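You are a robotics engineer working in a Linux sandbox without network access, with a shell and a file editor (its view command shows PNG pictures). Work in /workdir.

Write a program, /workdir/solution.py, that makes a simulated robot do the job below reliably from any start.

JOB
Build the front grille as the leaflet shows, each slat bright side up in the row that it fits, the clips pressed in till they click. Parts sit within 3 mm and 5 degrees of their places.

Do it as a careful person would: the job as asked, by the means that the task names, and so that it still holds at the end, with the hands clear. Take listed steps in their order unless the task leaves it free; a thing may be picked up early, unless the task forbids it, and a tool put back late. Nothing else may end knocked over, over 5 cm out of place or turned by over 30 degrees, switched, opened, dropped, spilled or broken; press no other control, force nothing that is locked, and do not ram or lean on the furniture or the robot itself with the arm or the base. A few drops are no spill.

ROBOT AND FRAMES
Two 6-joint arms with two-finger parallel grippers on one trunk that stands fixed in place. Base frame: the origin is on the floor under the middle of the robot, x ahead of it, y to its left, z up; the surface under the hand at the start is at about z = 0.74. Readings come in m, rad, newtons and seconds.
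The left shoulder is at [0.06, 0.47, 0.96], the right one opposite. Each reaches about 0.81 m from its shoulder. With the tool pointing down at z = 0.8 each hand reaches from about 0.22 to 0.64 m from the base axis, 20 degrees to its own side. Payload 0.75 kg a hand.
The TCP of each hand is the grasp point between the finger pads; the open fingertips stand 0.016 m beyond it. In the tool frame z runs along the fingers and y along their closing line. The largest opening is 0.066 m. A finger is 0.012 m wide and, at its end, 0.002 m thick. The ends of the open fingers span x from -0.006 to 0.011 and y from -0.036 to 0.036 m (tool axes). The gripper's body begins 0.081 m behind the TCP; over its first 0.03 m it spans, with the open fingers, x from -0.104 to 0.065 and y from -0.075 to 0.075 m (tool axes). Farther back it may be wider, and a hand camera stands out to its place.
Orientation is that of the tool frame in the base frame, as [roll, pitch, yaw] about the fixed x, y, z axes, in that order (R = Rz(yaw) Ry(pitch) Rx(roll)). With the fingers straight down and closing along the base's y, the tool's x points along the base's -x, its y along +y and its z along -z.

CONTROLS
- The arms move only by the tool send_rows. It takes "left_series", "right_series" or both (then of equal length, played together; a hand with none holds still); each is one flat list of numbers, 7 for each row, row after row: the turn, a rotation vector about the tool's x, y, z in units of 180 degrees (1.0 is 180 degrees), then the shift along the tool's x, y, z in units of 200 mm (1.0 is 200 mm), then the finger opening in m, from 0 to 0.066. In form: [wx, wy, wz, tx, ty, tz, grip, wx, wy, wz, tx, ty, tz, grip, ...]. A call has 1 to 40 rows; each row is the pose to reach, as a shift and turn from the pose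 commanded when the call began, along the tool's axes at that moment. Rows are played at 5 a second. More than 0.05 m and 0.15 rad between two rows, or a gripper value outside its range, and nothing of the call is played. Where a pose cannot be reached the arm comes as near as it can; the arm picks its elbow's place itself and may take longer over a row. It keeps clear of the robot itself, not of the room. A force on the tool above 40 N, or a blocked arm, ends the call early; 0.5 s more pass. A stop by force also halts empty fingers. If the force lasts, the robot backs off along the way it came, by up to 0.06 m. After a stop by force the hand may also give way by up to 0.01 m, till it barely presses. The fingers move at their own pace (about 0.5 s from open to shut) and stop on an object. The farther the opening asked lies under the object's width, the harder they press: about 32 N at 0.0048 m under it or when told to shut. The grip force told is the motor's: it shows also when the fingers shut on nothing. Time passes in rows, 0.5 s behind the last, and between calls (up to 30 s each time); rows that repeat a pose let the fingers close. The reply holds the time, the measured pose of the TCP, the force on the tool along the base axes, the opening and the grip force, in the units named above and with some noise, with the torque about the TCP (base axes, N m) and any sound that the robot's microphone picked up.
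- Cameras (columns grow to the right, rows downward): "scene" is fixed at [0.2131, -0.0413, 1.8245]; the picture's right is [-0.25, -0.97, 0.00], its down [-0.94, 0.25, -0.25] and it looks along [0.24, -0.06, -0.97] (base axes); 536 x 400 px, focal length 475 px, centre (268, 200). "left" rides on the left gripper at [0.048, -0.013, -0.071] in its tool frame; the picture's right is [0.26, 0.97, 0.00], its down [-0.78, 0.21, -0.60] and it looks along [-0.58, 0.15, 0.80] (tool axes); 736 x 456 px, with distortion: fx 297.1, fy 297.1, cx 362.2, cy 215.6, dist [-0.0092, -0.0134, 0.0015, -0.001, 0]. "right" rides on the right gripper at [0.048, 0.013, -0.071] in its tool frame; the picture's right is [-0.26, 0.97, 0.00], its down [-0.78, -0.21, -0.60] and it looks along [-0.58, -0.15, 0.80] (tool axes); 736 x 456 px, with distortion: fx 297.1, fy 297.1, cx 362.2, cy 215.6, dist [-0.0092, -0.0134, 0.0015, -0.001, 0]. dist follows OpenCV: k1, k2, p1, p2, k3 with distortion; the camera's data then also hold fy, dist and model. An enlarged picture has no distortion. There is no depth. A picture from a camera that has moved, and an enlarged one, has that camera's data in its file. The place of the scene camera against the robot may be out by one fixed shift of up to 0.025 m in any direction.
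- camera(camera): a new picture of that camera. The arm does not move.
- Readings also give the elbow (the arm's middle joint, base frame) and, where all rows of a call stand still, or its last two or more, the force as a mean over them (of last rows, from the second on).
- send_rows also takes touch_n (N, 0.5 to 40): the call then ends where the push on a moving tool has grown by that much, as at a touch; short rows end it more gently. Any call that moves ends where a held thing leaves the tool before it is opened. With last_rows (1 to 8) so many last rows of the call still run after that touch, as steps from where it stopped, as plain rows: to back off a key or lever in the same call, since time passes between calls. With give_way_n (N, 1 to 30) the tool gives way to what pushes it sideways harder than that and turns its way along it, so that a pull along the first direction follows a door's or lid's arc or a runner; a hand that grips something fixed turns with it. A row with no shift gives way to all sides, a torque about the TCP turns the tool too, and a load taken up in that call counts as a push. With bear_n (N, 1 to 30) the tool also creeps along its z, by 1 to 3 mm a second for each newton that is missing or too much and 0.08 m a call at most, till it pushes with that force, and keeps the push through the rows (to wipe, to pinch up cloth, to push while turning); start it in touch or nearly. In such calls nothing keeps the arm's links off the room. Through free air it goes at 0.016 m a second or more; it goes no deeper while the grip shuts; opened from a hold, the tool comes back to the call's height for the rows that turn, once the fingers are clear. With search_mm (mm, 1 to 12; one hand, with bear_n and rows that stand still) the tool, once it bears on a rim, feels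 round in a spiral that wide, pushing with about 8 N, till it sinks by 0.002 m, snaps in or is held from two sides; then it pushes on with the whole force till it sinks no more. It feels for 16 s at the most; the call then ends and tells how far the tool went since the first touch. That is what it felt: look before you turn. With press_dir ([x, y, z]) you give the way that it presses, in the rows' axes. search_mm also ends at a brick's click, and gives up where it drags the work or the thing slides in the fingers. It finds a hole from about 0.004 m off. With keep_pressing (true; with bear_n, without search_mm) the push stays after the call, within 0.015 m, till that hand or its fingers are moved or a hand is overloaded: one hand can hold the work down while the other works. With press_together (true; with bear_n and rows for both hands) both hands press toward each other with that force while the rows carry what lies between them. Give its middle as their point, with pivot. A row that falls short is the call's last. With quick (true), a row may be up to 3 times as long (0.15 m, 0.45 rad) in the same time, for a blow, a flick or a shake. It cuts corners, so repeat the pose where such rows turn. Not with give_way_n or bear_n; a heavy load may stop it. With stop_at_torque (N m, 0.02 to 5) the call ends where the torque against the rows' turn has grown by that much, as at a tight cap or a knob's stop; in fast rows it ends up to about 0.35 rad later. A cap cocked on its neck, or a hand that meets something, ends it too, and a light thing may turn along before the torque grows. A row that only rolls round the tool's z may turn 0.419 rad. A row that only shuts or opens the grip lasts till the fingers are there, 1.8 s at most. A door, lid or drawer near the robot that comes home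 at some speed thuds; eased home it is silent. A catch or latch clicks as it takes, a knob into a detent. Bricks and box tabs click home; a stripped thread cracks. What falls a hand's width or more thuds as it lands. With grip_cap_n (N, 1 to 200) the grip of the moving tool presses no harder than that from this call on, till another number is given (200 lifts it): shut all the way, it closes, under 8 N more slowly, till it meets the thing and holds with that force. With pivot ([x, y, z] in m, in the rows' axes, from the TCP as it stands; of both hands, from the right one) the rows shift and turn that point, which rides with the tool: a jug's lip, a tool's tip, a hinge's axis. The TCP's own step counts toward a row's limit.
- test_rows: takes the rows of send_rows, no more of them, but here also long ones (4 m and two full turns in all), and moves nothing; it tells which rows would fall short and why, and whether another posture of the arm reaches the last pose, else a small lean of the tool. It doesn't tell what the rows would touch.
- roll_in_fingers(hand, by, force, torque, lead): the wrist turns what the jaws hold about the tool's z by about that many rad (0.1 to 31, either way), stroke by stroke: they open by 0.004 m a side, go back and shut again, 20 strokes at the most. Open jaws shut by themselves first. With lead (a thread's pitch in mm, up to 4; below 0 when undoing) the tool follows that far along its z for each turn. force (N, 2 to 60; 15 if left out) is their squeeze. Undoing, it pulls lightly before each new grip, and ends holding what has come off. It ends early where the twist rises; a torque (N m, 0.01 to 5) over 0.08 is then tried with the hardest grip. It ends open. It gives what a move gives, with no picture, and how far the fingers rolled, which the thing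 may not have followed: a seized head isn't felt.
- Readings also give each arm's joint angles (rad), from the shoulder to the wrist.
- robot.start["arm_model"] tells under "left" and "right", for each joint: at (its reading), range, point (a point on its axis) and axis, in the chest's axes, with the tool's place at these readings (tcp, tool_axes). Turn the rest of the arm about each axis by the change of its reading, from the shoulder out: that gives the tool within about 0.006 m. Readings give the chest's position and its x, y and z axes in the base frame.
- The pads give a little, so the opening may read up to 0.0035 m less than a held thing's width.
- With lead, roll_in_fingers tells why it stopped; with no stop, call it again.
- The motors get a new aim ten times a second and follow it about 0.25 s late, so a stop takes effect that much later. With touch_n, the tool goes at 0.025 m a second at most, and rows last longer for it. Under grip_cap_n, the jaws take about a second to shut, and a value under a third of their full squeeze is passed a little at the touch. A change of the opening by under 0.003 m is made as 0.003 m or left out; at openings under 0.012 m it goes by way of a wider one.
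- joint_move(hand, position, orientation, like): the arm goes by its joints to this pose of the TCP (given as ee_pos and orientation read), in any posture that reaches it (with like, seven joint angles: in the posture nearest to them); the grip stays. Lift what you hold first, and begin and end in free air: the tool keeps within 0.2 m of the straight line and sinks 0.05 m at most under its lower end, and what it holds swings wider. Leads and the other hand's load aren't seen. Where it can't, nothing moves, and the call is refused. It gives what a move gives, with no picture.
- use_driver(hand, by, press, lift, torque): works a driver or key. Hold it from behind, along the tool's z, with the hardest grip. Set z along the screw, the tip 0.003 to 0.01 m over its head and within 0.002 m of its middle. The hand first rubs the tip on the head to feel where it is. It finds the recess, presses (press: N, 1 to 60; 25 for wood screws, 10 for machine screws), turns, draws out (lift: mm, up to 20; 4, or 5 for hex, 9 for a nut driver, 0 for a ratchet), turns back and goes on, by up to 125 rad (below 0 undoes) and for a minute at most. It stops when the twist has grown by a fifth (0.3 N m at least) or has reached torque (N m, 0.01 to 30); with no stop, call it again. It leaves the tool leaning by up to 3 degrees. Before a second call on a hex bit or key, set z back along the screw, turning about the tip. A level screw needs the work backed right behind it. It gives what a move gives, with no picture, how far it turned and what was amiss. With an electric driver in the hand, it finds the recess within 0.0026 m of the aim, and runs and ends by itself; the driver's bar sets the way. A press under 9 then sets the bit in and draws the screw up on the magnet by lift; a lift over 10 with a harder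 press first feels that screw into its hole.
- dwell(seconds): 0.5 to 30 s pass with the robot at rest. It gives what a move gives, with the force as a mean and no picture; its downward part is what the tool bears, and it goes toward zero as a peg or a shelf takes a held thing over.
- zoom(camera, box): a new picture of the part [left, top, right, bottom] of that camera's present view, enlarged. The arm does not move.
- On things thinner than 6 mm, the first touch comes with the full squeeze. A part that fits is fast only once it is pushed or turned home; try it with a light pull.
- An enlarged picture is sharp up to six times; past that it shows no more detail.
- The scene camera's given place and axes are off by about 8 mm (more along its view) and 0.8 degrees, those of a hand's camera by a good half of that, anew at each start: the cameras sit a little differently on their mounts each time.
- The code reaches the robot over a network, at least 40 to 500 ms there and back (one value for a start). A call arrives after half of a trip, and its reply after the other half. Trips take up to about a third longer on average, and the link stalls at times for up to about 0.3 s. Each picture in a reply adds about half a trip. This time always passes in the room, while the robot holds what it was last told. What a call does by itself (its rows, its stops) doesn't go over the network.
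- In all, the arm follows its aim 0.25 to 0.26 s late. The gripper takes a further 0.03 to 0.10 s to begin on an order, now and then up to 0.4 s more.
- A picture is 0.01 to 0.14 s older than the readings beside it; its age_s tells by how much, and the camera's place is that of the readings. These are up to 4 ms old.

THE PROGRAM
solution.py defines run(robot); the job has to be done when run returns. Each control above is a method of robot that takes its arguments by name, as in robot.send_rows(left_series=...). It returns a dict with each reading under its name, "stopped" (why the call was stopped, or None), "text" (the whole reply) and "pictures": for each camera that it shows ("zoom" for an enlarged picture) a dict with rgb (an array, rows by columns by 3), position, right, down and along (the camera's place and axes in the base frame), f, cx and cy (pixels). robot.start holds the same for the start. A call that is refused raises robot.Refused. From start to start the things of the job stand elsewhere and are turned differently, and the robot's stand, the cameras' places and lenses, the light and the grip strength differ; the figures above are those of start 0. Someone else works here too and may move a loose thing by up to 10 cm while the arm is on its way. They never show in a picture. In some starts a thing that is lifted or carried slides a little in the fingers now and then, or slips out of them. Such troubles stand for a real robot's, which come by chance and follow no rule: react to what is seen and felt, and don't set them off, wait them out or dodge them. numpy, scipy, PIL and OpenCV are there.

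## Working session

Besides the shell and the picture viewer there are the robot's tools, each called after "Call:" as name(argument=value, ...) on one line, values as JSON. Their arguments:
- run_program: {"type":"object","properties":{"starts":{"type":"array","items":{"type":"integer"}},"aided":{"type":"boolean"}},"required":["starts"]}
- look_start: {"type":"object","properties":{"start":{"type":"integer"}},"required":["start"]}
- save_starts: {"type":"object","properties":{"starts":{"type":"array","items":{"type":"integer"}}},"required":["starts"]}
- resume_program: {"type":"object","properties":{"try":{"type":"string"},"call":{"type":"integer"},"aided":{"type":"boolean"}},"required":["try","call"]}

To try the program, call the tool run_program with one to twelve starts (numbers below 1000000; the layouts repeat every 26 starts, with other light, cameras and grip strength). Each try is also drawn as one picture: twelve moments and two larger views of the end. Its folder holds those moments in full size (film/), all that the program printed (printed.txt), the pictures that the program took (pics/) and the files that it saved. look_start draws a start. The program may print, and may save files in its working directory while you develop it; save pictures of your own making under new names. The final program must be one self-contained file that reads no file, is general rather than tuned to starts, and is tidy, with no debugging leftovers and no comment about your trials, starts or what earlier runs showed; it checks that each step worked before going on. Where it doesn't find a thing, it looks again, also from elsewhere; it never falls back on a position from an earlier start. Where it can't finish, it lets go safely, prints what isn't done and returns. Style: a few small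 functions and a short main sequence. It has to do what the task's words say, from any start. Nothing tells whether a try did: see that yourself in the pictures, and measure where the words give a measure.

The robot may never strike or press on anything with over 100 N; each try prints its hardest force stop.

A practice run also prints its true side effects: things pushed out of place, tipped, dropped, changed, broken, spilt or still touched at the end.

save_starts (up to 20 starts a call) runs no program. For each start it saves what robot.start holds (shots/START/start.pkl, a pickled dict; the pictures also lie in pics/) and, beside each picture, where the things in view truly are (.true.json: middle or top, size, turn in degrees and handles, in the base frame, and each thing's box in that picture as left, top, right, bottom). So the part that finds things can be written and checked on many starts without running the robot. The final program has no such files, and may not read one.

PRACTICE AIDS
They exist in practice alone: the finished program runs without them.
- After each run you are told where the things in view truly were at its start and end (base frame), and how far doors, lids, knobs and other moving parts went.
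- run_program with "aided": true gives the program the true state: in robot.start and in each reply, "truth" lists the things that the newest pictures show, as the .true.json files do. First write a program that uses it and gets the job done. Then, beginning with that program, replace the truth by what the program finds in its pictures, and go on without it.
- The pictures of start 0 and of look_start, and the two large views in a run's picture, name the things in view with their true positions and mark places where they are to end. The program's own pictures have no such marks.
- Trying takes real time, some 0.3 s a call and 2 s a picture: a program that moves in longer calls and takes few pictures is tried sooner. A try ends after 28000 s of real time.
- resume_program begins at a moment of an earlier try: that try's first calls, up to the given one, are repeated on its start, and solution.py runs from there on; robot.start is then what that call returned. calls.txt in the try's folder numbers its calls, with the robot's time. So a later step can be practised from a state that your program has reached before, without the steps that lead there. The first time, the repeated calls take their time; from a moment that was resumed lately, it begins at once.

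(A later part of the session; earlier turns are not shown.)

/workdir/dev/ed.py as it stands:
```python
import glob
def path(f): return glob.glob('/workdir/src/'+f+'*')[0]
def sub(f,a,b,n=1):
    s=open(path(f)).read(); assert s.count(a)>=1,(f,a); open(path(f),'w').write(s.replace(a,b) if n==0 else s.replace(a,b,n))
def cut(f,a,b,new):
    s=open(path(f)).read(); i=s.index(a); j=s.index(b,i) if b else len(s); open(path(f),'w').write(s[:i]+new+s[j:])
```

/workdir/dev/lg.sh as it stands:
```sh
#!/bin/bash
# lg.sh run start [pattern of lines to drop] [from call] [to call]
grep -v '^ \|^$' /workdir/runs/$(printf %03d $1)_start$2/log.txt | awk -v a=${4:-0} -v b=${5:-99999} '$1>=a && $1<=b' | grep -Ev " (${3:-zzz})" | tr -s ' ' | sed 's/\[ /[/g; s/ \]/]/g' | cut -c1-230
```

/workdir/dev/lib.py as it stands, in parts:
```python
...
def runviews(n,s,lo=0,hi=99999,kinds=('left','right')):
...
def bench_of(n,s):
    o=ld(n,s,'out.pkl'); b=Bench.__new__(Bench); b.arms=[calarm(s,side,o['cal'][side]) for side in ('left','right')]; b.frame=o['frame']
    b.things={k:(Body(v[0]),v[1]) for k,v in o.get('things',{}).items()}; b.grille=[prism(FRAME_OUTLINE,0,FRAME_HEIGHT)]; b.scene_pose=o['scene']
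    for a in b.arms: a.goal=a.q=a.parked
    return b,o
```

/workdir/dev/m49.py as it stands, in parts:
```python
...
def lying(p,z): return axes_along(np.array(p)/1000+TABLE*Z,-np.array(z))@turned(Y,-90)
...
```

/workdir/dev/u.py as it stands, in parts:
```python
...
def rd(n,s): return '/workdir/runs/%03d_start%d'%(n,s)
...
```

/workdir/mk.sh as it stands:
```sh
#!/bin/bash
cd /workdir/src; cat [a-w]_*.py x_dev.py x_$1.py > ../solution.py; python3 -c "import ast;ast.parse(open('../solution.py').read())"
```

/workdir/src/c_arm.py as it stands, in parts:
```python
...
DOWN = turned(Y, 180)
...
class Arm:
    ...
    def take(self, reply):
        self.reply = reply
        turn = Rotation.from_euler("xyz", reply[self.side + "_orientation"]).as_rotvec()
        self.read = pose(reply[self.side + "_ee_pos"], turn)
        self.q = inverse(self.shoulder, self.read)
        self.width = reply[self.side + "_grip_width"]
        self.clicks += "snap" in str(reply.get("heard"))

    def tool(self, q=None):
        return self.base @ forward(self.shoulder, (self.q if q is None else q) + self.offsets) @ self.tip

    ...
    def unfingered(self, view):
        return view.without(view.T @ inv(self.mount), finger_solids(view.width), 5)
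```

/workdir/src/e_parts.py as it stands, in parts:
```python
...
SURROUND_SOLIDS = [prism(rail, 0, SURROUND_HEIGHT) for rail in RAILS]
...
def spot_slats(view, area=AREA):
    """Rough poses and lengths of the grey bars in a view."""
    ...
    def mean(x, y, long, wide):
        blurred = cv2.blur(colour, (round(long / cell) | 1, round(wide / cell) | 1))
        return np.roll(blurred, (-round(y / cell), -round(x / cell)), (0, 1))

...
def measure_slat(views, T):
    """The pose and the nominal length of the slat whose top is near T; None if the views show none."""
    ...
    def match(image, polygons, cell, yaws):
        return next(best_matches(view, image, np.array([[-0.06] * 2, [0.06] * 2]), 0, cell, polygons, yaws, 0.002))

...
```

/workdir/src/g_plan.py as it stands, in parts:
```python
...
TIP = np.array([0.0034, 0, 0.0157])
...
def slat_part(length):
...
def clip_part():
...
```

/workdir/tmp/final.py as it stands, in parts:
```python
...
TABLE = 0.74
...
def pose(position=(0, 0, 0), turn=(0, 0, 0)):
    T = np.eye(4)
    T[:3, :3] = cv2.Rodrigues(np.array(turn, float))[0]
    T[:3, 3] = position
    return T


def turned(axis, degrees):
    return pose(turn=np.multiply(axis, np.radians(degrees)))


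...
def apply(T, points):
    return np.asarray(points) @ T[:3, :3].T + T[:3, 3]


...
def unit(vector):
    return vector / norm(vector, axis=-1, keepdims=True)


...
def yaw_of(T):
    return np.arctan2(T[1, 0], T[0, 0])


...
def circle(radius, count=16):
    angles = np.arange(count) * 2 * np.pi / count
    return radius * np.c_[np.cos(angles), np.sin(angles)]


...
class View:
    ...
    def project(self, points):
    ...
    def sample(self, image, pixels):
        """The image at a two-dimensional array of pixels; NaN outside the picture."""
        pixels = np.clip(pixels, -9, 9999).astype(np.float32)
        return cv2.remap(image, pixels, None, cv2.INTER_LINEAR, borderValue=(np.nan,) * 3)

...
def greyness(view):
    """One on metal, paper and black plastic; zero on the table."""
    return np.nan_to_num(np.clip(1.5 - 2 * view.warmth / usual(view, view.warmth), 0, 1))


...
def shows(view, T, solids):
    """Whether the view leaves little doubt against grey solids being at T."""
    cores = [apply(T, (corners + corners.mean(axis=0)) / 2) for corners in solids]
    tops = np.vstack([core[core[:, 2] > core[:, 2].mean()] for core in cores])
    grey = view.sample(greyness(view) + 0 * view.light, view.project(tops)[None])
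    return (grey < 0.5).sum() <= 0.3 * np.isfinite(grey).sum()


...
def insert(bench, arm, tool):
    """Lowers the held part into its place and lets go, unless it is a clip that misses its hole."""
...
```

View /workdir/tmp/m.png

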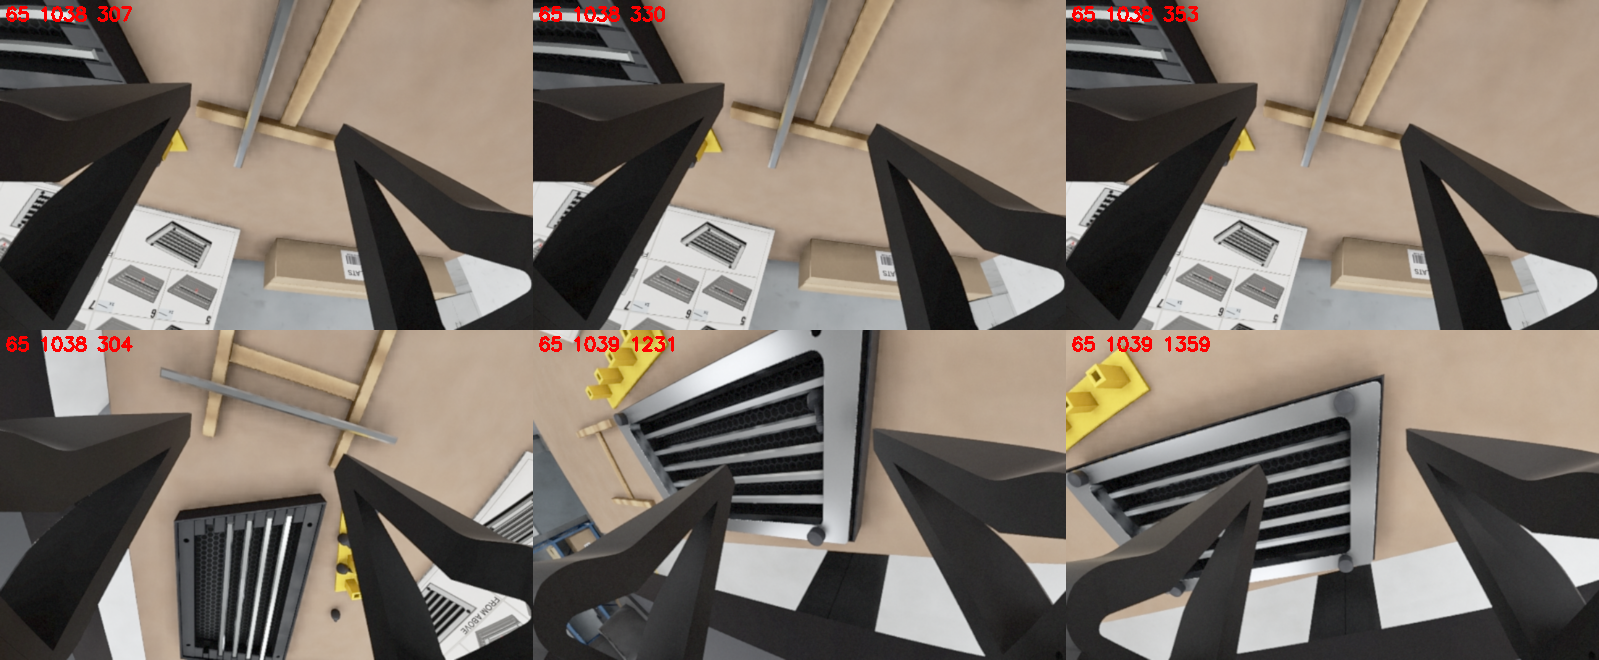

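```bash
cd /workdir; cat > dev/m72.py <<'E'
from m49 import *
vs,o=runviews(65,1038,299,307)
b,_=bench_of(65,1038); arm=b.arms[0]
vs=[arm.unfingered(v) for v in vs]; print([v.call for v in vs])
T,L=measure_slat(vs[:2],pose([0.416+0.008,0.223,TABLE+0.024])@turned(Z,-8)); print(T[:3,3],np.degrees(yaw_of(T)),L)
v=vs[2]; solids=slat_part(L).shown
cores=[apply(T,(c+c.mean(axis=0))/2) for c in solids]; tops=np.vstack([c[c[:,2]>c[:,2].mean()] for c in cores])
px=v.project(tops); print(px, v.sample(greyness(v)+0*v.light,px[None]), v.sample(cv2.dilate(greyness(v),np.ones((9,9)))+0*v.light,px[None]))
im=gam(np.nan_to_num(v.rgb)).copy()
for u in px: cv2.circle(im,tuple(int(x) for x in u.clip(-999,999)),2,(0,255,0),-1)
cv2.imwrite('/workdir/tmp/m.png',np.hstack([im,np.uint8(255*greyness(v))[...,None].repeat(3,2)])[...,::-1])
E
cd dev; python3 m72.py
```

```text
[301, 304, 307]
[0.4426 0.2273 0.758 ] -7.837459217558715 0.282
[[ 418.0906 -128.5414]
 [ 431.1705 -123.2841]
 [ 337.0109  164.4917]
 [ 344.0671  166.2787]] [[   nan    nan 0.     0.4505]] [[   nan    nan 0.2819 1.    ]]
```

View /workdir/tmp/m.png

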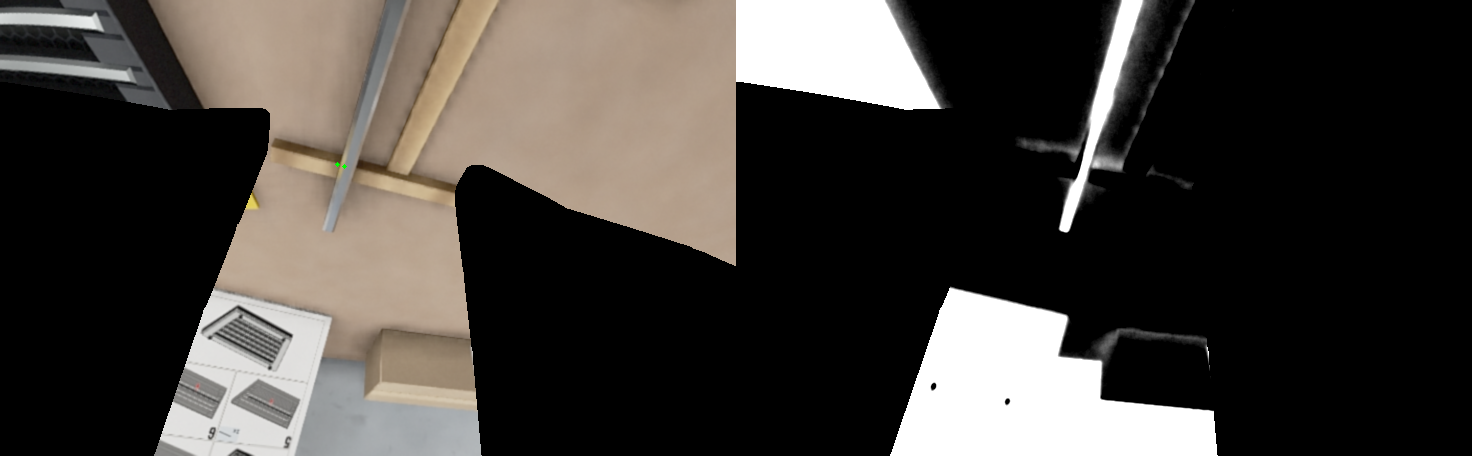

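```bash
cd /workdir; python3 - <<'E'
import sys; sys.path.insert(0,'dev')
from ed import *
sub('b_','''    cores = [apply(T, (corners + corners.mean(axis=0)) / 2) for corners in solids]
    tops = np.vstack([core[core[:, 2] > core[:, 2].mean()] for core in cores])
    grey = view.sample(greyness(view) + 0 * view.light, view.project(tops)[None])
''','''    tops = [corners[corners[:, 2] > corners[:, 2].mean()] for corners in apply(T, solids)]
    spots = np.vstack([top + (top.mean(axis=0) - top) * share for top in tops for share in (0.3, 0.45, 0.6, 0.75, 0.9)])
    grey = view.sample(cv2.dilate(greyness(view), np.ones((5, 5))) + 0 * view.light, view.project(spots)[None])
''')
E
cat > dev/m73.py <<'E'
from m49 import *
import re
def old(view,T,solids):
    cores=[apply(T,(c+c.mean(axis=0))/2) for c in solids]; tops=np.vstack([c[c[:,2]>c[:,2].mean()] for c in cores])
    g=view.sample(greyness(view)+0*view.light,view.project(tops)[None]); return (g<0.5).sum()<=0.3*np.isfinite(g).sum()
tot={}
for s in map(int,sys.argv[1:]):
    L=[l.split(None,2) for l in open(rd(65,s)+'/log.txt') if re.match(r'\d+ \S+ ',l)]
    b,o=bench_of(65,s); step=None
    for i,(c,k,rest) in enumerate(L):
        c=int(c)
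        if k=='=====': step=rest; seen=[]; first=True
        if k=='clip':
            x=[float(t) for t in re.findall(r'-?\d+\.?\d*',rest)]; seen.append((x[2:5],x[5:8]))
        if k=='plan' and first:
            first=False
            cl=next((int(c2) for c2,k2,_ in L[i:] if k2 in('closed','TROUBLE')),None)
            vs,_=runviews(65,s,c+1,c+6)
            if not vs: continue
            arm=b.arms[vs[0].side=='right']; v=arm.unfingered(vs[0]); arm.take(next(e[2] for e in o['log'][cl-1::-1] if 'left_grip_width' in e[2])); tool=arm.tool(); tip=apply(tool,TIP)
            if step.startswith('clip') and seen:
                p,z=min(seen,key=lambda a:norm(np.array(a[0])/1000+TABLE*Z-tip))
                T=lying(p,z) if abs(z[2])<0.9 else pose(np.array(p)/1000+TABLE*Z)@(DOWN if z[2]<0 else np.eye(4)); solids=clip_part().shown; kind='clip'
            elif step.startswith('slat'):
                w,_=runviews(65,s,c-4,c); w=[b.arms[x.side=='right'].unfingered(x) for x in w][-2:]
                bars=spot_slats(w[0],tip[:2]+[[-0.25],[0.25]])
                if not bars: continue
                m=measure_slat(w,min((T for T,_ in bars),key=lambda T:abs(apply(inv(T),tip)[1])))
                if not m: continue
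                T,solids,kind=m[0],slat_part(m[1]).shown,'slat'
            else: continue
            side=unit(np.cross(Z,T[:3,0])) if kind=='slat' else Y
            r=[1,old(v,T,solids),shows(v,T,solids)]+[f(v,pose(d*side)@T,solids) for d in (0.003,0.02) for f in (old,shows)]
            tot[kind]=tot.get(kind,0)+np.array(r,int)
            if not r[2]: print('rejected',s,c,kind)
print('n old new | 3mm old new | 20mm old new',tot)
E
cd dev; (timeout 500 python3 m73.py 1038 1033 1034 1035 > ../tmp/a.txt 2>&1 &) ; timeout 500 python3 m73.py 1039 1040 1041 1042; sleep 8; cat ../tmp/a.txt; python3 -c "
from lib import *
print(apply(np.eye(4),SURROUND_SOLIDS).shape)"
```

```text
n old new | 3mm old new | 20mm old new {'slat': array([20, 20, 20, 11, 20,  0,  1]), 'clip': array([19, 19, 19, 19, 19,  2,  3])}
rejected 1034 967 clip
n old new | 3mm old new | 20mm old new {'slat': array([22, 20, 22,  6, 22,  0,  0]), 'clip': array([21, 19, 20, 20, 20,  0,  1])}
(4, 8, 3)
```

```bash
cd /workdir; dev/lg.sh 65 1034 'settle|miss|around' 947 985 | cut -c1-170; cd dev; sed -i "s/if not r\[2\]: print('rejected',s,c,kind)/if not r[2] or not r[1]: print('rejected',s,c,kind,r,T[:3,3])/" m73.py; timeout 400 python3 m73.py 1034; cd ..; python3 dev/final.py; cp solution.py old/final_066.py
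```

```text
947 head [0.97]
947 ===== clip 4 1
953 surround 0.74 [-0. -0. -0.5 -2.6 -9.5 -0.8]
953 SEATED [1. -0.2 -1.8 -0.9]
958 things 0.98 [0.1 -0.6 2.9] [0.91 0.9 0.8]
967 clip 0.99 0.67 [538.2 -267.3 8.9] [-0.9 -0.36 0.23]
967 clip 0.84 0.49 [531.3 -269.8 8.7] [-0.93 -0.35 0.12]
967 clip 0.77 0.34 [525.4 -251.3 4.1] [-0.1 0.09 -0.99]
967 clip 0.75 0.18 [550. -259.6 4.2] [0.7 0.72 -0.07]
967 clip 0.62 0.41 [523.4 -231.4 13.] [-0.17 0.21 -0.96]
967 hardness [6.6, 9.9]
967 plan 38.7 r [-4.4 0. -14.] 77 c18.5 0.019; l [0. 2.5 -9.] 90 c0.0 None; r [0. 0. 0.3] 11 c0.0 None; r [0. 0. 0.3] 11 c0.2 0.026;
982 grip 5 6.2 13.1 2391.8
983 grip 200 6.2 13.7 2393.2
983 closed right 6.2 6.6 [1.1 0.2 0.3 2.6 6.2 4.]
985 stand 0.0
rejected 1034 967 clip [1, np.False_, np.False_, np.False_, np.False_, np.False_, np.False_] [ 0.55   -0.2596  0.7442]
n old new | 3mm old new | 20mm old new {'slat': array([5, 5, 5, 3, 5, 0, 0]), 'clip': array([6, 5, 5, 5, 5, 0, 0])}
unused: []
undefined: []
1913 lines; 0 over 120
```

Call:
run_program(starts=[1047,1048,1049,1050,1051,1052,1053,1054,1055,1056,1057,1058])

```text
start 1047: the program ran to its end; ended at 1603 s after 763 calls; force stops 0; side effects: none; picture: runs/066_start1047/film.png
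truly, at the start (base frame, m): grille frame middle [0.445, -0.113, 0.755], turned -91.0 degrees; shortest grille slat middle [0.491, 0.236, 0.76], turned 11.0 degrees; short grille slat middle [0.449, 0.446, 0.755], turned -31.0 degrees; medium grille slat middle [0.499, 0.197, 0.76], turned 11.0 degrees; long grille slat middle [0.483, 0.276, 0.76], turned 11.0 degrees; longest grille slat middle [0.475, 0.315, 0.76], turned 11.0 degrees; grille surround middle [0.594, -0.46, 0.747], turned -170.0 degrees; push clip middle [0.618, 0.06, 0.747], turned -29.0 degrees; push clip middle [0.631, -0.098, 0.766], turned -75.0 degrees; push clip middle [0.645, -0.152, 0.766], turned -75.0 degrees; push clip middle [0.659, -0.205, 0.766], turned -75.0 degrees; slat rest middle [0.483, 0.276, 0.746], turned 11.0 degrees
truly, at the end (base frame, m): grille frame middle [0.447, -0.117, 0.755], turned -91.0 degrees; shortest grille slat middle [0.393, -0.115, 0.756], turned -91.0 degrees; short grille slat middle [0.421, -0.116, 0.756], turned 90.0 degrees; medium grille slat middle [0.448, -0.116, 0.756], turned -91.0 degrees; long grille slat middle [0.475, -0.117, 0.756], turned 89.0 degrees; longest grille slat middle [0.502, -0.118, 0.756], turned 89.0 degrees; grille surround middle [0.448, -0.117, 0.772], turned -91.0 degrees; push clip middle [0.534, 0.034, 0.771], turned 98.0 degrees; push clip middle [0.361, -0.23, 0.771], turned -90.0 degrees; push clip middle [0.531, -0.269, 0.771], turned -72.0 degrees; push clip middle [0.364, -0.001, 0.771], turned -17.0 degrees

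start 1048: the program ran to its end; ended at 1863 s after 896 calls; force stops 0; side effects: none; picture: runs/066_start1048/film.png
truly, at the start (base frame, m): grille frame middle [0.417, -0.087, 0.755], turned -84.0 degrees; shortest grille slat middle [0.522, 0.175, 0.76], turned 178.0 degrees; short grille slat middle [0.47, 0.396, 0.748], turned -27.0 degrees; medium grille slat middle [0.441, 0.151, 0.76], turned -1.0 degrees; long grille slat middle [0.442, 0.231, 0.76], turned -1.0 degrees; longest grille slat middle [0.442, 0.271, 0.76], turned -1.0 degrees; grille surround middle [0.648, -0.423, 0.747], turned 0.0 degrees; push clip middle [0.576, 0.012, 0.747], turned -93.0 degrees; push clip middle [0.636, -0.114, 0.752], turned -70.0 degrees; push clip middle [0.637, -0.136, 0.752], turned -18.0 degrees; push clip middle [0.625, -0.21, 0.752], turned 63.0 degrees; slat rest middle [0.442, 0.231, 0.746], turned -1.0 degrees; clip stand middle [0.644, -0.122, 0.757], turned -92.0 degrees
truly, at the end (base frame, m): grille frame middle [0.417, -0.086, 0.755], turned -83.0 degrees; shortest grille slat middle [0.364, -0.091, 0.756], turned 97.0 degrees; short grille slat middle [0.39, -0.089, 0.756], turned 97.0 degrees; medium grille slat middle [0.417, -0.086, 0.756], turned -83.0 degrees; long grille slat middle [0.444, -0.083, 0.756], turned 97.0 degrees; longest grille slat middle [0.471, -0.079, 0.756], turned 97.0 degrees; grille surround middle [0.417, -0.086, 0.772], turned -83.0 degrees; push clip middle [0.319, 0.018, 0.771], turned 19.0 degrees; push clip middle [0.347, -0.209, 0.771], turned -72.0 degrees; push clip middle [0.52, -0.226, 0.771], turned 119.0 degrees; push clip middle [0.484, 0.075, 0.771], turned 172.0 degrees

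start 1049: the program ran to its end; ended at 1396 s after 759 calls; force stops 0; side effects: none; picture: runs/066_start1049/film.png
truly, at the start (base frame, m): grille frame middle [0.367, 0.008, 0.755], turned -91.0 degrees; shortest grille slat middle [0.456, 0.327, 0.76], turned 9.0 degrees; short grille slat middle [0.436, 0.465, 0.756], turned -178.0 degrees; medium grille slat middle [0.463, 0.288, 0.76], turned 9.0 degrees; long grille slat middle [0.449, 0.367, 0.76], turned 9.0 degrees; longest grille slat middle [0.443, 0.406, 0.76], turned 9.0 degrees; grille surround middle [0.463, -0.355, 0.747], turned 175.0 degrees; push clip middle [0.541, 0.1, 0.747], turned -32.0 degrees; push clip middle [0.552, -0.015, 0.766], turned -96.0 degrees; push clip middle [0.546, -0.069, 0.766], turned -96.0 degrees; push clip middle [0.541, -0.124, 0.766], turned -96.0 degrees; slat rest middle [0.449, 0.367, 0.746], turned 9.0 degrees; clip stand middle [0.549, -0.042, 0.757], turned -96.0 degrees
truly, at the end (base frame, m): grille frame middle [0.368, 0.006, 0.755], turned -91.0 degrees; shortest grille slat middle [0.313, 0.008, 0.756], turned -91.0 degrees; short grille slat middle [0.341, 0.007, 0.756], turned 89.0 degrees; medium grille slat middle [0.368, 0.007, 0.756], turned -91.0 degrees; long grille slat middle [0.394, 0.006, 0.756], turned -91.0 degrees; longest grille slat middle [0.422, 0.005, 0.756], turned -91.0 degrees; grille surround middle [0.368, 0.006, 0.772], turned -91.0 degrees; push clip middle [0.456, 0.156, 0.771], turned 130.0 degrees; push clip middle [0.449, -0.147, 0.771], turned -99.0 degrees; push clip middle [0.285, 0.122, 0.771], turned -80.0 degrees; push clip middle [0.28, -0.106, 0.771], turned -81.0 degrees

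start 1050: the program ran to its end; ended at 1802 s after 886 calls; force stops 0; side effects: none; picture: runs/066_start1050/film.png
truly, at the start (base frame, m): grille frame middle [0.385, 0.045, 0.755], turned -81.0 degrees; shortest grille slat middle [0.477, 0.347, 0.76], turned -6.0 degrees; short grille slat middle [0.43, 0.524, 0.748], turned 2.0 degrees; medium grille slat middle [0.473, 0.308, 0.76], turned -6.0 degrees; long grille slat middle [0.481, 0.387, 0.76], turned -6.0 degrees; longest grille slat middle [0.485, 0.427, 0.76], turned -6.0 degrees; grille surround middle [0.476, -0.414, 0.747], turned 11.0 degrees; push clip middle [0.599, 0.155, 0.747], turned 83.0 degrees; push clip middle [0.603, 0.054, 0.752], turned -177.0 degrees; push clip middle [0.613, -0.018, 0.766], turned -86.0 degrees; push clip middle [0.617, -0.073, 0.766], turned -86.0 degrees; slat rest middle [0.481, 0.387, 0.746], turned -6.0 degrees
truly, at the end (base frame, m): grille frame middle [0.385, 0.048, 0.755], turned -81.0 degrees; shortest grille slat middle [0.331, 0.04, 0.756], turned -82.0 degrees; short grille slat middle [0.358, 0.044, 0.756], turned -82.0 degrees; medium grille slat middle [0.385, 0.048, 0.756], turned -82.0 degrees; long grille slat middle [0.411, 0.052, 0.756], turned -81.0 degrees; longest grille slat middle [0.438, 0.056, 0.756], turned -81.0 degrees; grille surround middle [0.385, 0.048, 0.772], turned -81.0 degrees; push clip middle [0.317, -0.078, 0.771], turned -41.0 degrees; push clip middle [0.446, 0.211, 0.771], turned 113.0 degrees; push clip middle [0.284, 0.148, 0.771], turned -63.0 degrees; push clip middle [0.491, -0.09, 0.771], turned -82.0 degrees

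start 1051: the program ran to its end; ended at 2012 s after 913 calls; force stops 0; side effects: none; picture: runs/066_start1051/film.png
truly, at the start (base frame, m): grille frame middle [0.405, -0.167, 0.755], turned -95.0 degrees; shortest grille slat middle [0.448, 0.176, 0.76], turned -15.0 degrees; short grille slat middle [0.48, 0.292, 0.76], turned -15.0 degrees; medium grille slat middle [0.438, 0.137, 0.76], turned -15.0 degrees; long grille slat middle [0.459, 0.214, 0.76], turned -15.0 degrees; longest grille slat middle [0.469, 0.253, 0.76], turned -15.0 degrees; grille surround middle [0.554, -0.559, 0.747], turned 6.0 degrees; push clip middle [0.569, -0.054, 0.747], turned -52.0 degrees; push clip middle [0.605, -0.174, 0.752], turned 130.0 degrees; push clip middle [0.604, -0.229, 0.766], turned -77.0 degrees; push clip middle [0.631, -0.259, 0.752], turned 130.0 degrees; slat rest middle [0.459, 0.214, 0.746], turned -15.0 degrees; clip stand middle [0.598, -0.203, 0.757], turned -77.0 degrees
truly, at the end (base frame, m): grille frame middle [0.406, -0.167, 0.755], turned -95.0 degrees; shortest grille slat middle [0.352, -0.162, 0.756], turned -95.0 degrees; short grille slat middle [0.379, -0.165, 0.756], turned 85.0 degrees; medium grille slat middle [0.406, -0.167, 0.756], turned -95.0 degrees; long grille slat middle [0.432, -0.17, 0.756], turned -95.0 degrees; longest grille slat middle [0.459, -0.173, 0.756], turned -95.0 degrees; grille surround middle [0.406, -0.167, 0.772], turned -95.0 degrees; push clip middle [0.504, -0.024, 0.771], turned -104.0 degrees; push clip middle [0.477, -0.326, 0.771], turned 9.0 degrees; push clip middle [0.332, -0.046, 0.771], turned -45.0 degrees; push clip middle [0.311, -0.273, 0.771], turned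 -21.0 degrees

start 1052: the program ran to its end; ended at 2268 s after 1044 calls; force stops 0; side effects: none; picture: runs/066_start1052/film.png
truly, at the start (base frame, m): grille frame middle [0.383, -0.077, 0.755], turned -92.0 degrees; shortest grille slat middle [0.511, 0.201, 0.76], turned 7.0 degrees; short grille slat middle [0.442, 0.444, 0.748], turned 179.0 degrees; medium grille slat middle [0.516, 0.161, 0.76], turned 7.0 degrees; long grille slat middle [0.506, 0.24, 0.76], turned 7.0 degrees; longest grille slat middle [0.501, 0.28, 0.76], turned 7.0 degrees; grille surround middle [0.507, -0.501, 0.747], turned -150.0 degrees; push clip middle [0.6, 0.049, 0.747], turned -29.0 degrees; push clip middle [0.577, -0.047, 0.752], turned 54.0 degrees; push clip middle [0.612, -0.109, 0.766], turned -60.0 degrees; push clip middle [0.64, -0.156, 0.766], turned -60.0 degrees; slat rest middle [0.506, 0.24, 0.746], turned 7.0 degrees; clip stand middle [0.599, -0.085, 0.757], turned -60.0 degrees
truly, at the end (base frame, m): grille frame middle [0.386, -0.083, 0.755], turned -91.0 degrees; shortest grille slat middle [0.332, -0.081, 0.756], turned -92.0 degrees; short grille slat middle [0.359, -0.081, 0.756], turned -91.0 degrees; medium grille slat middle [0.386, -0.083, 0.756], turned -91.0 degrees; long grille slat middle [0.413, -0.083, 0.756], turned -91.0 degrees; longest grille slat middle [0.44, -0.083, 0.756], turned -91.0 degrees; grille surround middle [0.386, -0.083, 0.772], turned -91.0 degrees; push clip middle [0.304, 0.034, 0.771], turned 22.0 degrees; push clip middle [0.475, 0.067, 0.771], turned 106.0 degrees; push clip middle [0.467, -0.236, 0.771], turned -67.0 degrees; push clip middle [0.298, -0.195, 0.771],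 turned 101.0 degrees
Setback: the stand came up with the clip
Setback: the stand came up with the clip

start 1053: the program ran to its end; ended at 2185 s after 1045 calls; force stops 0; side effects: none; picture: runs/066_start1053/film.png
truly, at the start (base frame, m): grille frame middle [0.414, 0.022, 0.755], turned 77.0 degrees; shortest grille slat middle [0.49, 0.385, 0.76], turned 0.0 degrees; short grille slat middle [0.49, 0.505, 0.76], turned 0.0 degrees; medium grille slat middle [0.49, 0.345, 0.76], turned 0.0 degrees; long grille slat middle [0.49, 0.425, 0.76], turned 0.0 degrees; longest grille slat middle [0.49, 0.465, 0.76], turned 0.0 degrees; grille surround middle [0.475, -0.321, 0.747], turned -172.0 degrees; push clip middle [0.604, 0.241, 0.747], turned -50.0 degrees; push clip middle [0.62, 0.127, 0.766], turned -90.0 degrees; push clip middle [0.618, 0.057, 0.752], turned 7.0 degrees; push clip middle [0.609, -0.03, 0.747], turned 60.0 degrees; slat rest middle [0.49, 0.425, 0.746], turned 0.0 degrees; clip stand middle [0.62, 0.1, 0.757], turned -90.0 degrees
truly, at the end (base frame, m): grille frame middle [0.413, 0.022, 0.755], turned 77.0 degrees; shortest grille slat middle [0.466, 0.011, 0.756], turned 77.0 degrees; short grille slat middle [0.44, 0.017, 0.756], turned 77.0 degrees; medium grille slat middle [0.413, 0.022, 0.756], turned -103.0 degrees; long grille slat middle [0.387, 0.029, 0.756], turned -103.0 degrees; longest grille slat middle [0.361, 0.035, 0.756], turned -103.0 degrees; grille surround middle [0.414, 0.022, 0.772], turned 77.0 degrees; push clip middle [0.365, 0.189, 0.771], turned -59.0 degrees; push clip middle [0.296, -0.106, 0.771], turned -135.0 degrees; push clip middle [0.522, 0.115, 0.771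], turned 103.0 degrees; push clip middle [0.47, -0.108, 0.771], turned -125.0 degrees
Setback: the fingers did not get hold of the part

start 1054: the program ran to its end; ended at 2213 s after 953 calls; force stops 0; side effects: none; picture: runs/066_start1054/film.png
truly, at the start (base frame, m): grille frame middle [0.401, -0.049, 0.755], turned -85.0 degrees; shortest grille slat middle [0.461, 0.257, 0.76], turned 1.0 degrees; short grille slat middle [0.484, 0.445, 0.748], turned -19.0 degrees; medium grille slat middle [0.476, 0.215, 0.76], turned -176.0 degrees; long grille slat middle [0.46, 0.297, 0.76], turned 1.0 degrees; longest grille slat middle [0.536, 0.328, 0.76], turned 179.0 degrees; grille surround middle [0.381, -0.495, 0.747], turned 74.0 degrees; push clip middle [0.592, 0.118, 0.747], turned 68.0 degrees; push clip middle [0.583, -0.041, 0.752], turned -175.0 degrees; push clip middle [0.638, -0.118, 0.752], turned 93.0 degrees; push clip middle [0.646, -0.165, 0.766], turned -66.0 degrees; slat rest middle [0.46, 0.297, 0.746], turned 1.0 degrees; clip stand middle [0.612, -0.09, 0.757], turned -66.0 degrees
truly, at the end (base frame, m): grille frame middle [0.403, -0.057, 0.755], turned -84.0 degrees; shortest grille slat middle [0.349, -0.064, 0.756], turned -84.0 degrees; short grille slat middle [0.376, -0.06, 0.756], turned -84.0 degrees; medium grille slat middle [0.402, -0.057, 0.756], turned -84.0 degrees; long grille slat middle [0.429, -0.054, 0.756], turned 96.0 degrees; longest grille slat middle [0.456, -0.052, 0.756], turned 96.0 degrees; grille surround middle [0.403, -0.057, 0.772], turned -84.0 degrees; push clip middle [0.503, -0.199, 0.771], turned -79.0 degrees; push clip middle [0.471, 0.102, 0.771],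 turned 42.0 degrees; push clip middle [0.33, -0.18, 0.771], turned -58.0 degrees; push clip middle [0.306, 0.047, 0.771], turned -39.0 degrees
Setback: the part slipped out of the fingers
Setback: the clip is askew in the fingers

start 1055: the program ran to its end; ended at 3582 s after 1435 calls; force stops 0; side effects: none; picture: runs/066_start1055/film.png
truly, at the start (base frame, m): grille frame middle [0.398, 0.036, 0.755], turned -96.0 degrees; shortest grille slat middle [0.504, 0.347, 0.76], turned -8.0 degrees; short grille slat middle [0.555, 0.499, 0.755], turned 7.0 degrees; medium grille slat middle [0.499, 0.307, 0.76], turned -8.0 degrees; long grille slat middle [0.51, 0.387, 0.76], turned -8.0 degrees; longest grille slat middle [0.515, 0.426, 0.76], turned -8.0 degrees; grille surround middle [0.492, -0.413, 0.747], turned -47.0 degrees; push clip middle [0.587, 0.217, 0.747], turned 15.0 degrees; push clip middle [0.589, 0.096, 0.766], turned -95.0 degrees; push clip middle [0.584, 0.041, 0.766], turned -95.0 degrees; push clip middle [0.558, -0.036, 0.749], turned 9.0 degrees; clip stand middle [0.587, 0.069, 0.757], turned -95.0 degrees; slat rest middle [0.51, 0.387, 0.746], turned -8.0 degrees
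truly, at the end (base frame, m): grille frame middle [0.399, 0.035, 0.755], turned -96.0 degrees; shortest grille slat middle [0.345, 0.041, 0.756], turned -96.0 degrees; short grille slat middle [0.372, 0.038, 0.756], turned -96.0 degrees; medium grille slat middle [0.399, 0.035, 0.756], turned -96.0 degrees; long grille slat middle [0.426, 0.033, 0.756], turned -96.0 degrees; longest grille slat middle [0.452, 0.029, 0.756], turned -96.0 degrees; grille surround middle [0.399, 0.035, 0.772], turned -96.0 degrees; push clip middle [0.587, 0.215, 0.747], turned -29.0 degrees; push clip middle [0.535, 0.058, 0.759], turned 14.0 degrees; push clip middle [0.522, 0.372, 0.75], turned -158.0 degrees; push clip middle [0.558, -0.036, 0.749], turned 9.0 degrees
Setback: the part does not get into its place
Setback: the left arm was stopped: stopped in row 13 (left hand): the held thing left the tool; the commanded pose is now the measured one
Setback: the part does not get into its place
Setback: the surround is nowhere to be seen
Setback: the surround is nowhere to be seen
Setback: the surround is nowhere to be seen
Setback: the surround is nowhere to be seen
Setback: the surround is nowhere to be seen
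Not done: clip 1
Not done: clip 2
Not done: clip 3
Not done: clip 4

start 1056: the program ran to its end; ended at 5049 s after 2270 calls; force stops 0; side effects: none; picture: runs/066_start1056/film.png
truly, at the start (base frame, m): grille frame middle [0.448, -0.169, 0.755], turned -92.0 degrees; shortest grille slat middle [0.437, 0.116, 0.76], turned -2.0 degrees; short grille slat middle [0.481, 0.297, 0.748], turned 7.0 degrees; medium grille slat middle [0.436, 0.076, 0.76], turned -2.0 degrees; long grille slat middle [0.439, 0.156, 0.76], turned -2.0 degrees; longest grille slat middle [0.44, 0.196, 0.76], turned -2.0 degrees; grille surround middle [0.498, -0.497, 0.747], turned 178.0 degrees; push clip middle [0.609, -0.032, 0.747], turned -141.0 degrees; push clip middle [0.633, -0.188, 0.752], turned -177.0 degrees; push clip middle [0.616, -0.265, 0.766], turned -103.0 degrees; push clip middle [0.604, -0.319, 0.766], turned -103.0 degrees; clip stand middle [0.623, -0.238, 0.757], turned -103.0 degrees; slat rest middle [0.439, 0.156, 0.746], turned -2.0 degrees
truly, at the end (base frame, m): grille frame middle [0.446, -0.171, 0.755], turned -92.0 degrees; shortest grille slat middle [0.392, -0.17, 0.756], turned 88.0 degrees; short grille slat middle [0.419, -0.171, 0.756], turned 88.0 degrees; medium grille slat middle [0.446, -0.171, 0.756], turned -92.0 degrees; long grille slat middle [0.473, -0.172, 0.756], turned 88.0 degrees; longest grille slat middle [0.5, -0.173, 0.756], turned 88.0 degrees; grille surround middle [0.446, -0.171, 0.772], turned -91.0 degrees; push clip middle [0.609, -0.032, 0.747], turned -141.0 degrees; push clip middle [0.431, -0.437, 0.747], turned 4.0 degrees; push clip middle [0.364, -0.054, 0.771],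 turned -39.0 degrees; push clip middle [0.535, -0.021, 0.771], turned -103.0 degrees
Setback: the fingers did not get hold of the part
Setback: the fingers did not get hold of the part
Setback: the fingers did not get hold of the part
Setback: the fingers did not get hold of the part
Setback: the fingers did not get hold of the part
Setback: the fingers did not get hold of the part
Setback: the fingers did not get hold of the part
Setback: the part does not get into its place
Setback: the part does not get into its place
Not done: clip 3
Not done: clip 4

start 1057: the program ran to its end; ended at 2167 s after 882 calls; force stops 0; side effects: none; picture: runs/066_start1057/film.png
truly, at the start (base frame, m): grille frame middle [0.454, -0.096, 0.755], turned -92.0 degrees; shortest grille slat middle [0.428, 0.221, 0.76], turned -14.0 degrees; short grille slat middle [0.484, 0.388, 0.745], turned -1.0 degrees; medium grille slat middle [0.418, 0.183, 0.76], turned -14.0 degrees; long grille slat middle [0.437, 0.26, 0.76], turned -14.0 degrees; longest grille slat middle [0.447, 0.299, 0.76], turned -14.0 degrees; grille surround middle [0.468, -0.546, 0.747], turned 101.0 degrees; push clip middle [0.644, 0.076, 0.747], turned 3.0 degrees; push clip middle [0.62, -0.098, 0.766], turned -96.0 degrees; push clip middle [0.615, -0.153, 0.766], turned -96.0 degrees; push clip middle [0.612, -0.236, 0.749], turned -9.0 degrees; slat rest middle [0.437, 0.26, 0.746], turned -14.0 degrees; clip stand middle [0.617, -0.126, 0.757], turned -96.0 degrees
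truly, at the end (base frame, m): grille frame middle [0.456, -0.098, 0.755], turned -92.0 degrees; shortest grille slat middle [0.402, -0.095, 0.756], turned 88.0 degrees; short grille slat middle [0.429, -0.097, 0.756], turned -92.0 degrees; medium grille slat middle [0.456, -0.097, 0.756], turned -92.0 degrees; long grille slat middle [0.482, -0.099, 0.756], turned 88.0 degrees; longest grille slat middle [0.509, -0.1, 0.756], turned 88.0 degrees; grille surround middle [0.456, -0.097, 0.772], turned -92.0 degrees; push clip middle [0.546, 0.051, 0.771], turned 168.0 degrees; push clip middle [0.375, 0.02, 0.771], turned -67.0 degrees; push clip middle [0.535, -0.252, 0.771], turned -98.0 degrees; push clip middle [0.367, -0.209, 0.771], turned -115.0 degrees

start 1058: the program ran to its end; ended at 1926 s after 903 calls; force stops 0; side effects: none; picture: runs/066_start1058/film.png
truly, at the start (base frame, m): grille frame middle [0.398, 0.045, 0.755], turned -88.0 degrees; shortest grille slat middle [0.433, 0.332, 0.76], turned 7.0 degrees; short grille slat middle [0.418, 0.451, 0.76], turned 7.0 degrees; medium grille slat middle [0.531, 0.276, 0.745], turned -175.0 degrees; long grille slat middle [0.428, 0.372, 0.76], turned 7.0 degrees; longest grille slat middle [0.423, 0.411, 0.76], turned 7.0 degrees; grille surround middle [0.479, -0.412, 0.747], turned -10.0 degrees; push clip middle [0.572, 0.075, 0.752], turned -23.0 degrees; push clip middle [0.573, 0.038, 0.766], turned -78.0 degrees; push clip middle [0.585, 0.004, 0.752], turned -153.0 degrees; push clip middle [0.595, -0.07, 0.766], turned -78.0 degrees; slat rest middle [0.428, 0.372, 0.746], turned 7.0 degrees; clip stand middle [0.578, 0.011, 0.757], turned -78.0 degrees
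truly, at the end (base frame, m): grille frame middle [0.403, 0.05, 0.755], turned -89.0 degrees; shortest grille slat middle [0.348, 0.049, 0.756], turned -89.0 degrees; short grille slat middle [0.375, 0.05, 0.756], turned -89.0 degrees; medium grille slat middle [0.403, 0.049, 0.756], turned -89.0 degrees; long grille slat middle [0.429, 0.051, 0.756], turned -89.0 degrees; longest grille slat middle [0.456, 0.051, 0.756], turned -89.0 degrees; grille surround middle [0.402, 0.05, 0.772], turned -89.0 degrees; push clip middle [0.315, 0.163, 0.771], turned 135.0 degrees; push clip middle [0.32, -0.066, 0.771], turned -95.0 degrees; push clip middle [0.485, 0.203, 0.771], turned 147.0 degrees; push clip middle [0.49, -0.1, 0.771], turned -74.0 degrees
```

View /workdir/runs/066_start1055/film.png

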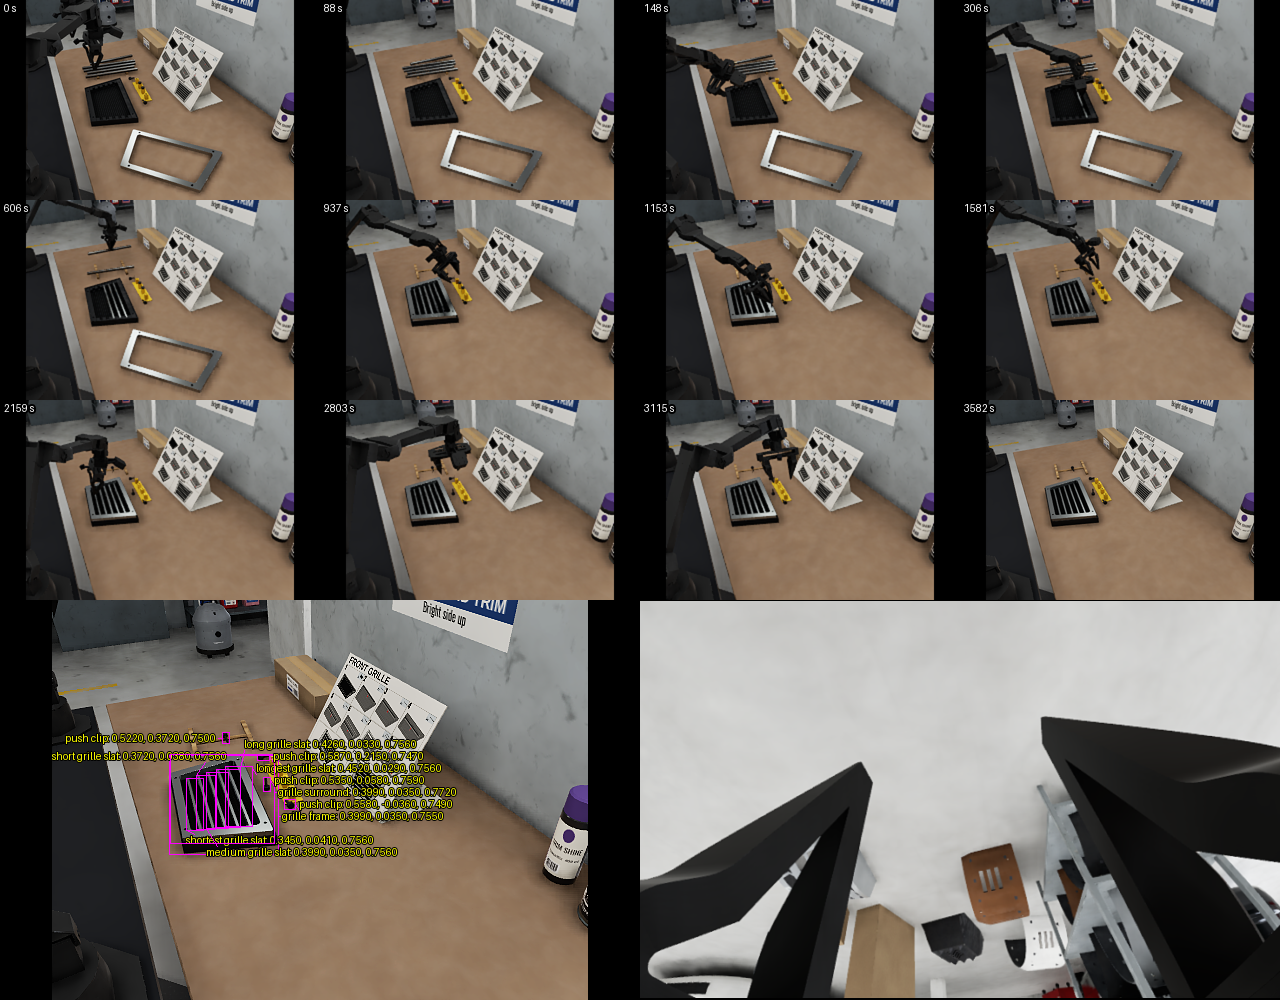

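View /workdir/runs/066_start1056/film.png

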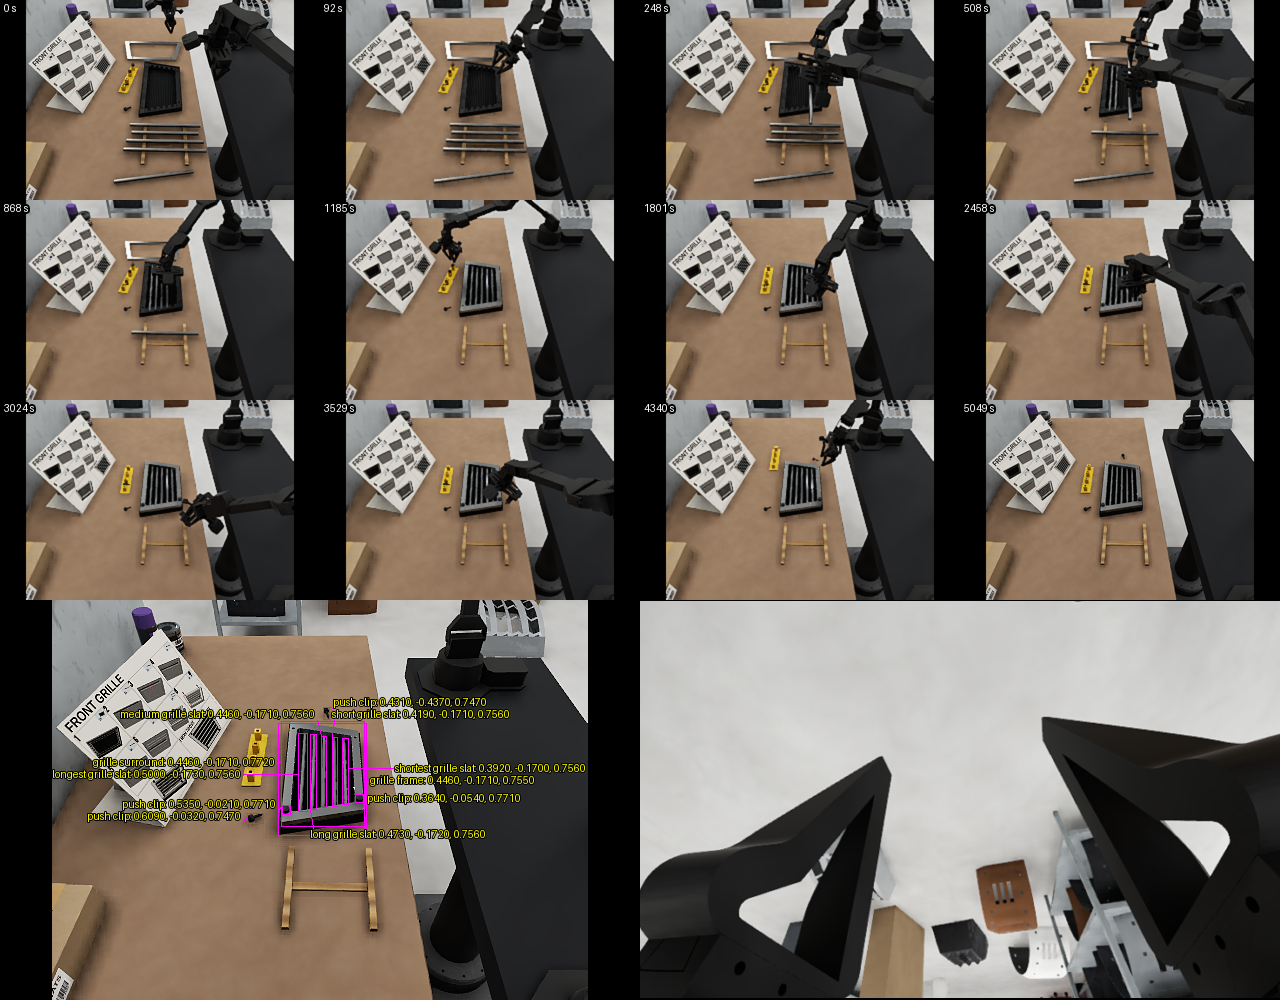

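```bash
cd /workdir; ls runs/066_start1055; ls runs/066_start1055/pics | wc -l; sed -n '400,420p' runs/066_start1055/calls.txt | cut -c1-220; ls runs/066_start1055/pics | sed -n '300,310p'; cat dev/mkres.py; cat src/x_res.py
```

```text
calls.txt
film
film.png
pics
printed.txt
solution.py
602
400 831.2 s send_rows
401 832.8 s send_rows
402 834.3 s send_rows
403 835.8 s send_rows
404 837.4 s send_rows
405 838.9 s send_rows
406 840.4 s send_rows
407 842.0 s send_rows
408 843.5 s send_rows
409 846.4 s send_rows
410 847.7 s send_rows
411 849.0 s send_rows
412 858.0 s send_rows
413 866.5 s send_rows
414 867.9 s send_rows
415 868.2 s camera
416 870.6 s send_rows
417 872.0 s send_rows
418 872.4 s camera
419 874.8 s send_rows
420 876.1 s send_rows
1401_left.png
1406_left.json
1406_left.png
1409_left.json
1409_left.png
1413_right.json
1413_right.png
1417_left.json
1417_left.png
1421_right.json
1421_right.png
# mkres.py run start exp : builds solution.py for resume_program
import sys,base64,zlib,subprocess
from lib import *
n,s,exp=int(sys.argv[1]),int(sys.argv[2]),sys.argv[3]
o=ld(n,s,'out.pkl'); st={k:o[k] for k in('cal','frame','scene')}
if 'given' in o: st['given']=o['given']; st['shape']=o['shape']
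else:
    p=pickle.load(open(f'/workdir/shots/{s}/start.pkl','rb')); st['shape']=p['pictures']['scene']['rgb'].shape
    f=Fake(s); f.start=p; st['given']={x:Arm(f,x).given_mount for x in('left','right')}
blob=base64.b64encode(zlib.compress(pickle.dumps(st))).decode()
src=''.join(open(f).read() for f in sorted(glob.glob('/workdir/src/[a-w]_*.py')))+open('/workdir/src/x_dev.py').read()
src+=f'\nimport base64,zlib\nST=pickle.loads(zlib.decompress(base64.b64decode("{blob}")))\n'+open('/workdir/src/x_res.py').read()+open(f'/workdir/src/x_{exp}.py').read()
compile(src,'s','exec'); open('/workdir/solution.py','w').write(src)
def restore(robot):
    r = robot.send_rows(left_series=[0, 0, 0, 0, 0, 0, min(0.066, robot.start['left_grip_width'])]) if 'left_ee_pos' in robot.start else robot.dwell(seconds=0.5)
    st = dict(r); st['pictures'] = {'scene': dict(rgb=np.zeros(ST['shape']))}
    for side in ('left', 'right'):
        T = pose(r[side + '_ee_pos'], Rotation.from_euler('xyz', r[side + '_orientation']).as_rotvec()) @ ST['given'][side]
        st['pictures'][side] = dict(position=T[:3, 3], right=T[:3, 0], down=T[:3, 1], along=T[:3, 2])
    robot.start = st
    b = Bench.__new__(Bench); b.robot, b.things, b.frame, b.scene_pose = robot, {}, ST['frame'], ST['scene']
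    b.grille = [prism(FRAME_OUTLINE, 0, FRAME_HEIGHT)]; b.scene = b.earlier = b.stray = b.stand_home = None; b.holes, b.earlier_clicks = list(HOLES), 0
    b.arms = [Arm(robot, s) for s in ('left', 'right')]
    for a in b.arms:
        a.__dict__.update(ST['cal'][a.side]); a.jump(a.q)
    SAVE(b)
    return b
def run(robot):
    robot = Tap(robot)
    try: go(restore(robot))
    except Trouble as t: print('NOT DONE', t)
    except Exception:
        import traceback; t = traceback.format_exc(); LOG(t); print(t[-250:])
    finally:
        OUT['log'] = robot.log; pickle.dump(OUT, open('out.pkl', 'wb'))
```

```bash
cd /workdir; ./mk.sh full; cp -r src old/src_066
```

```text
(no output)
```

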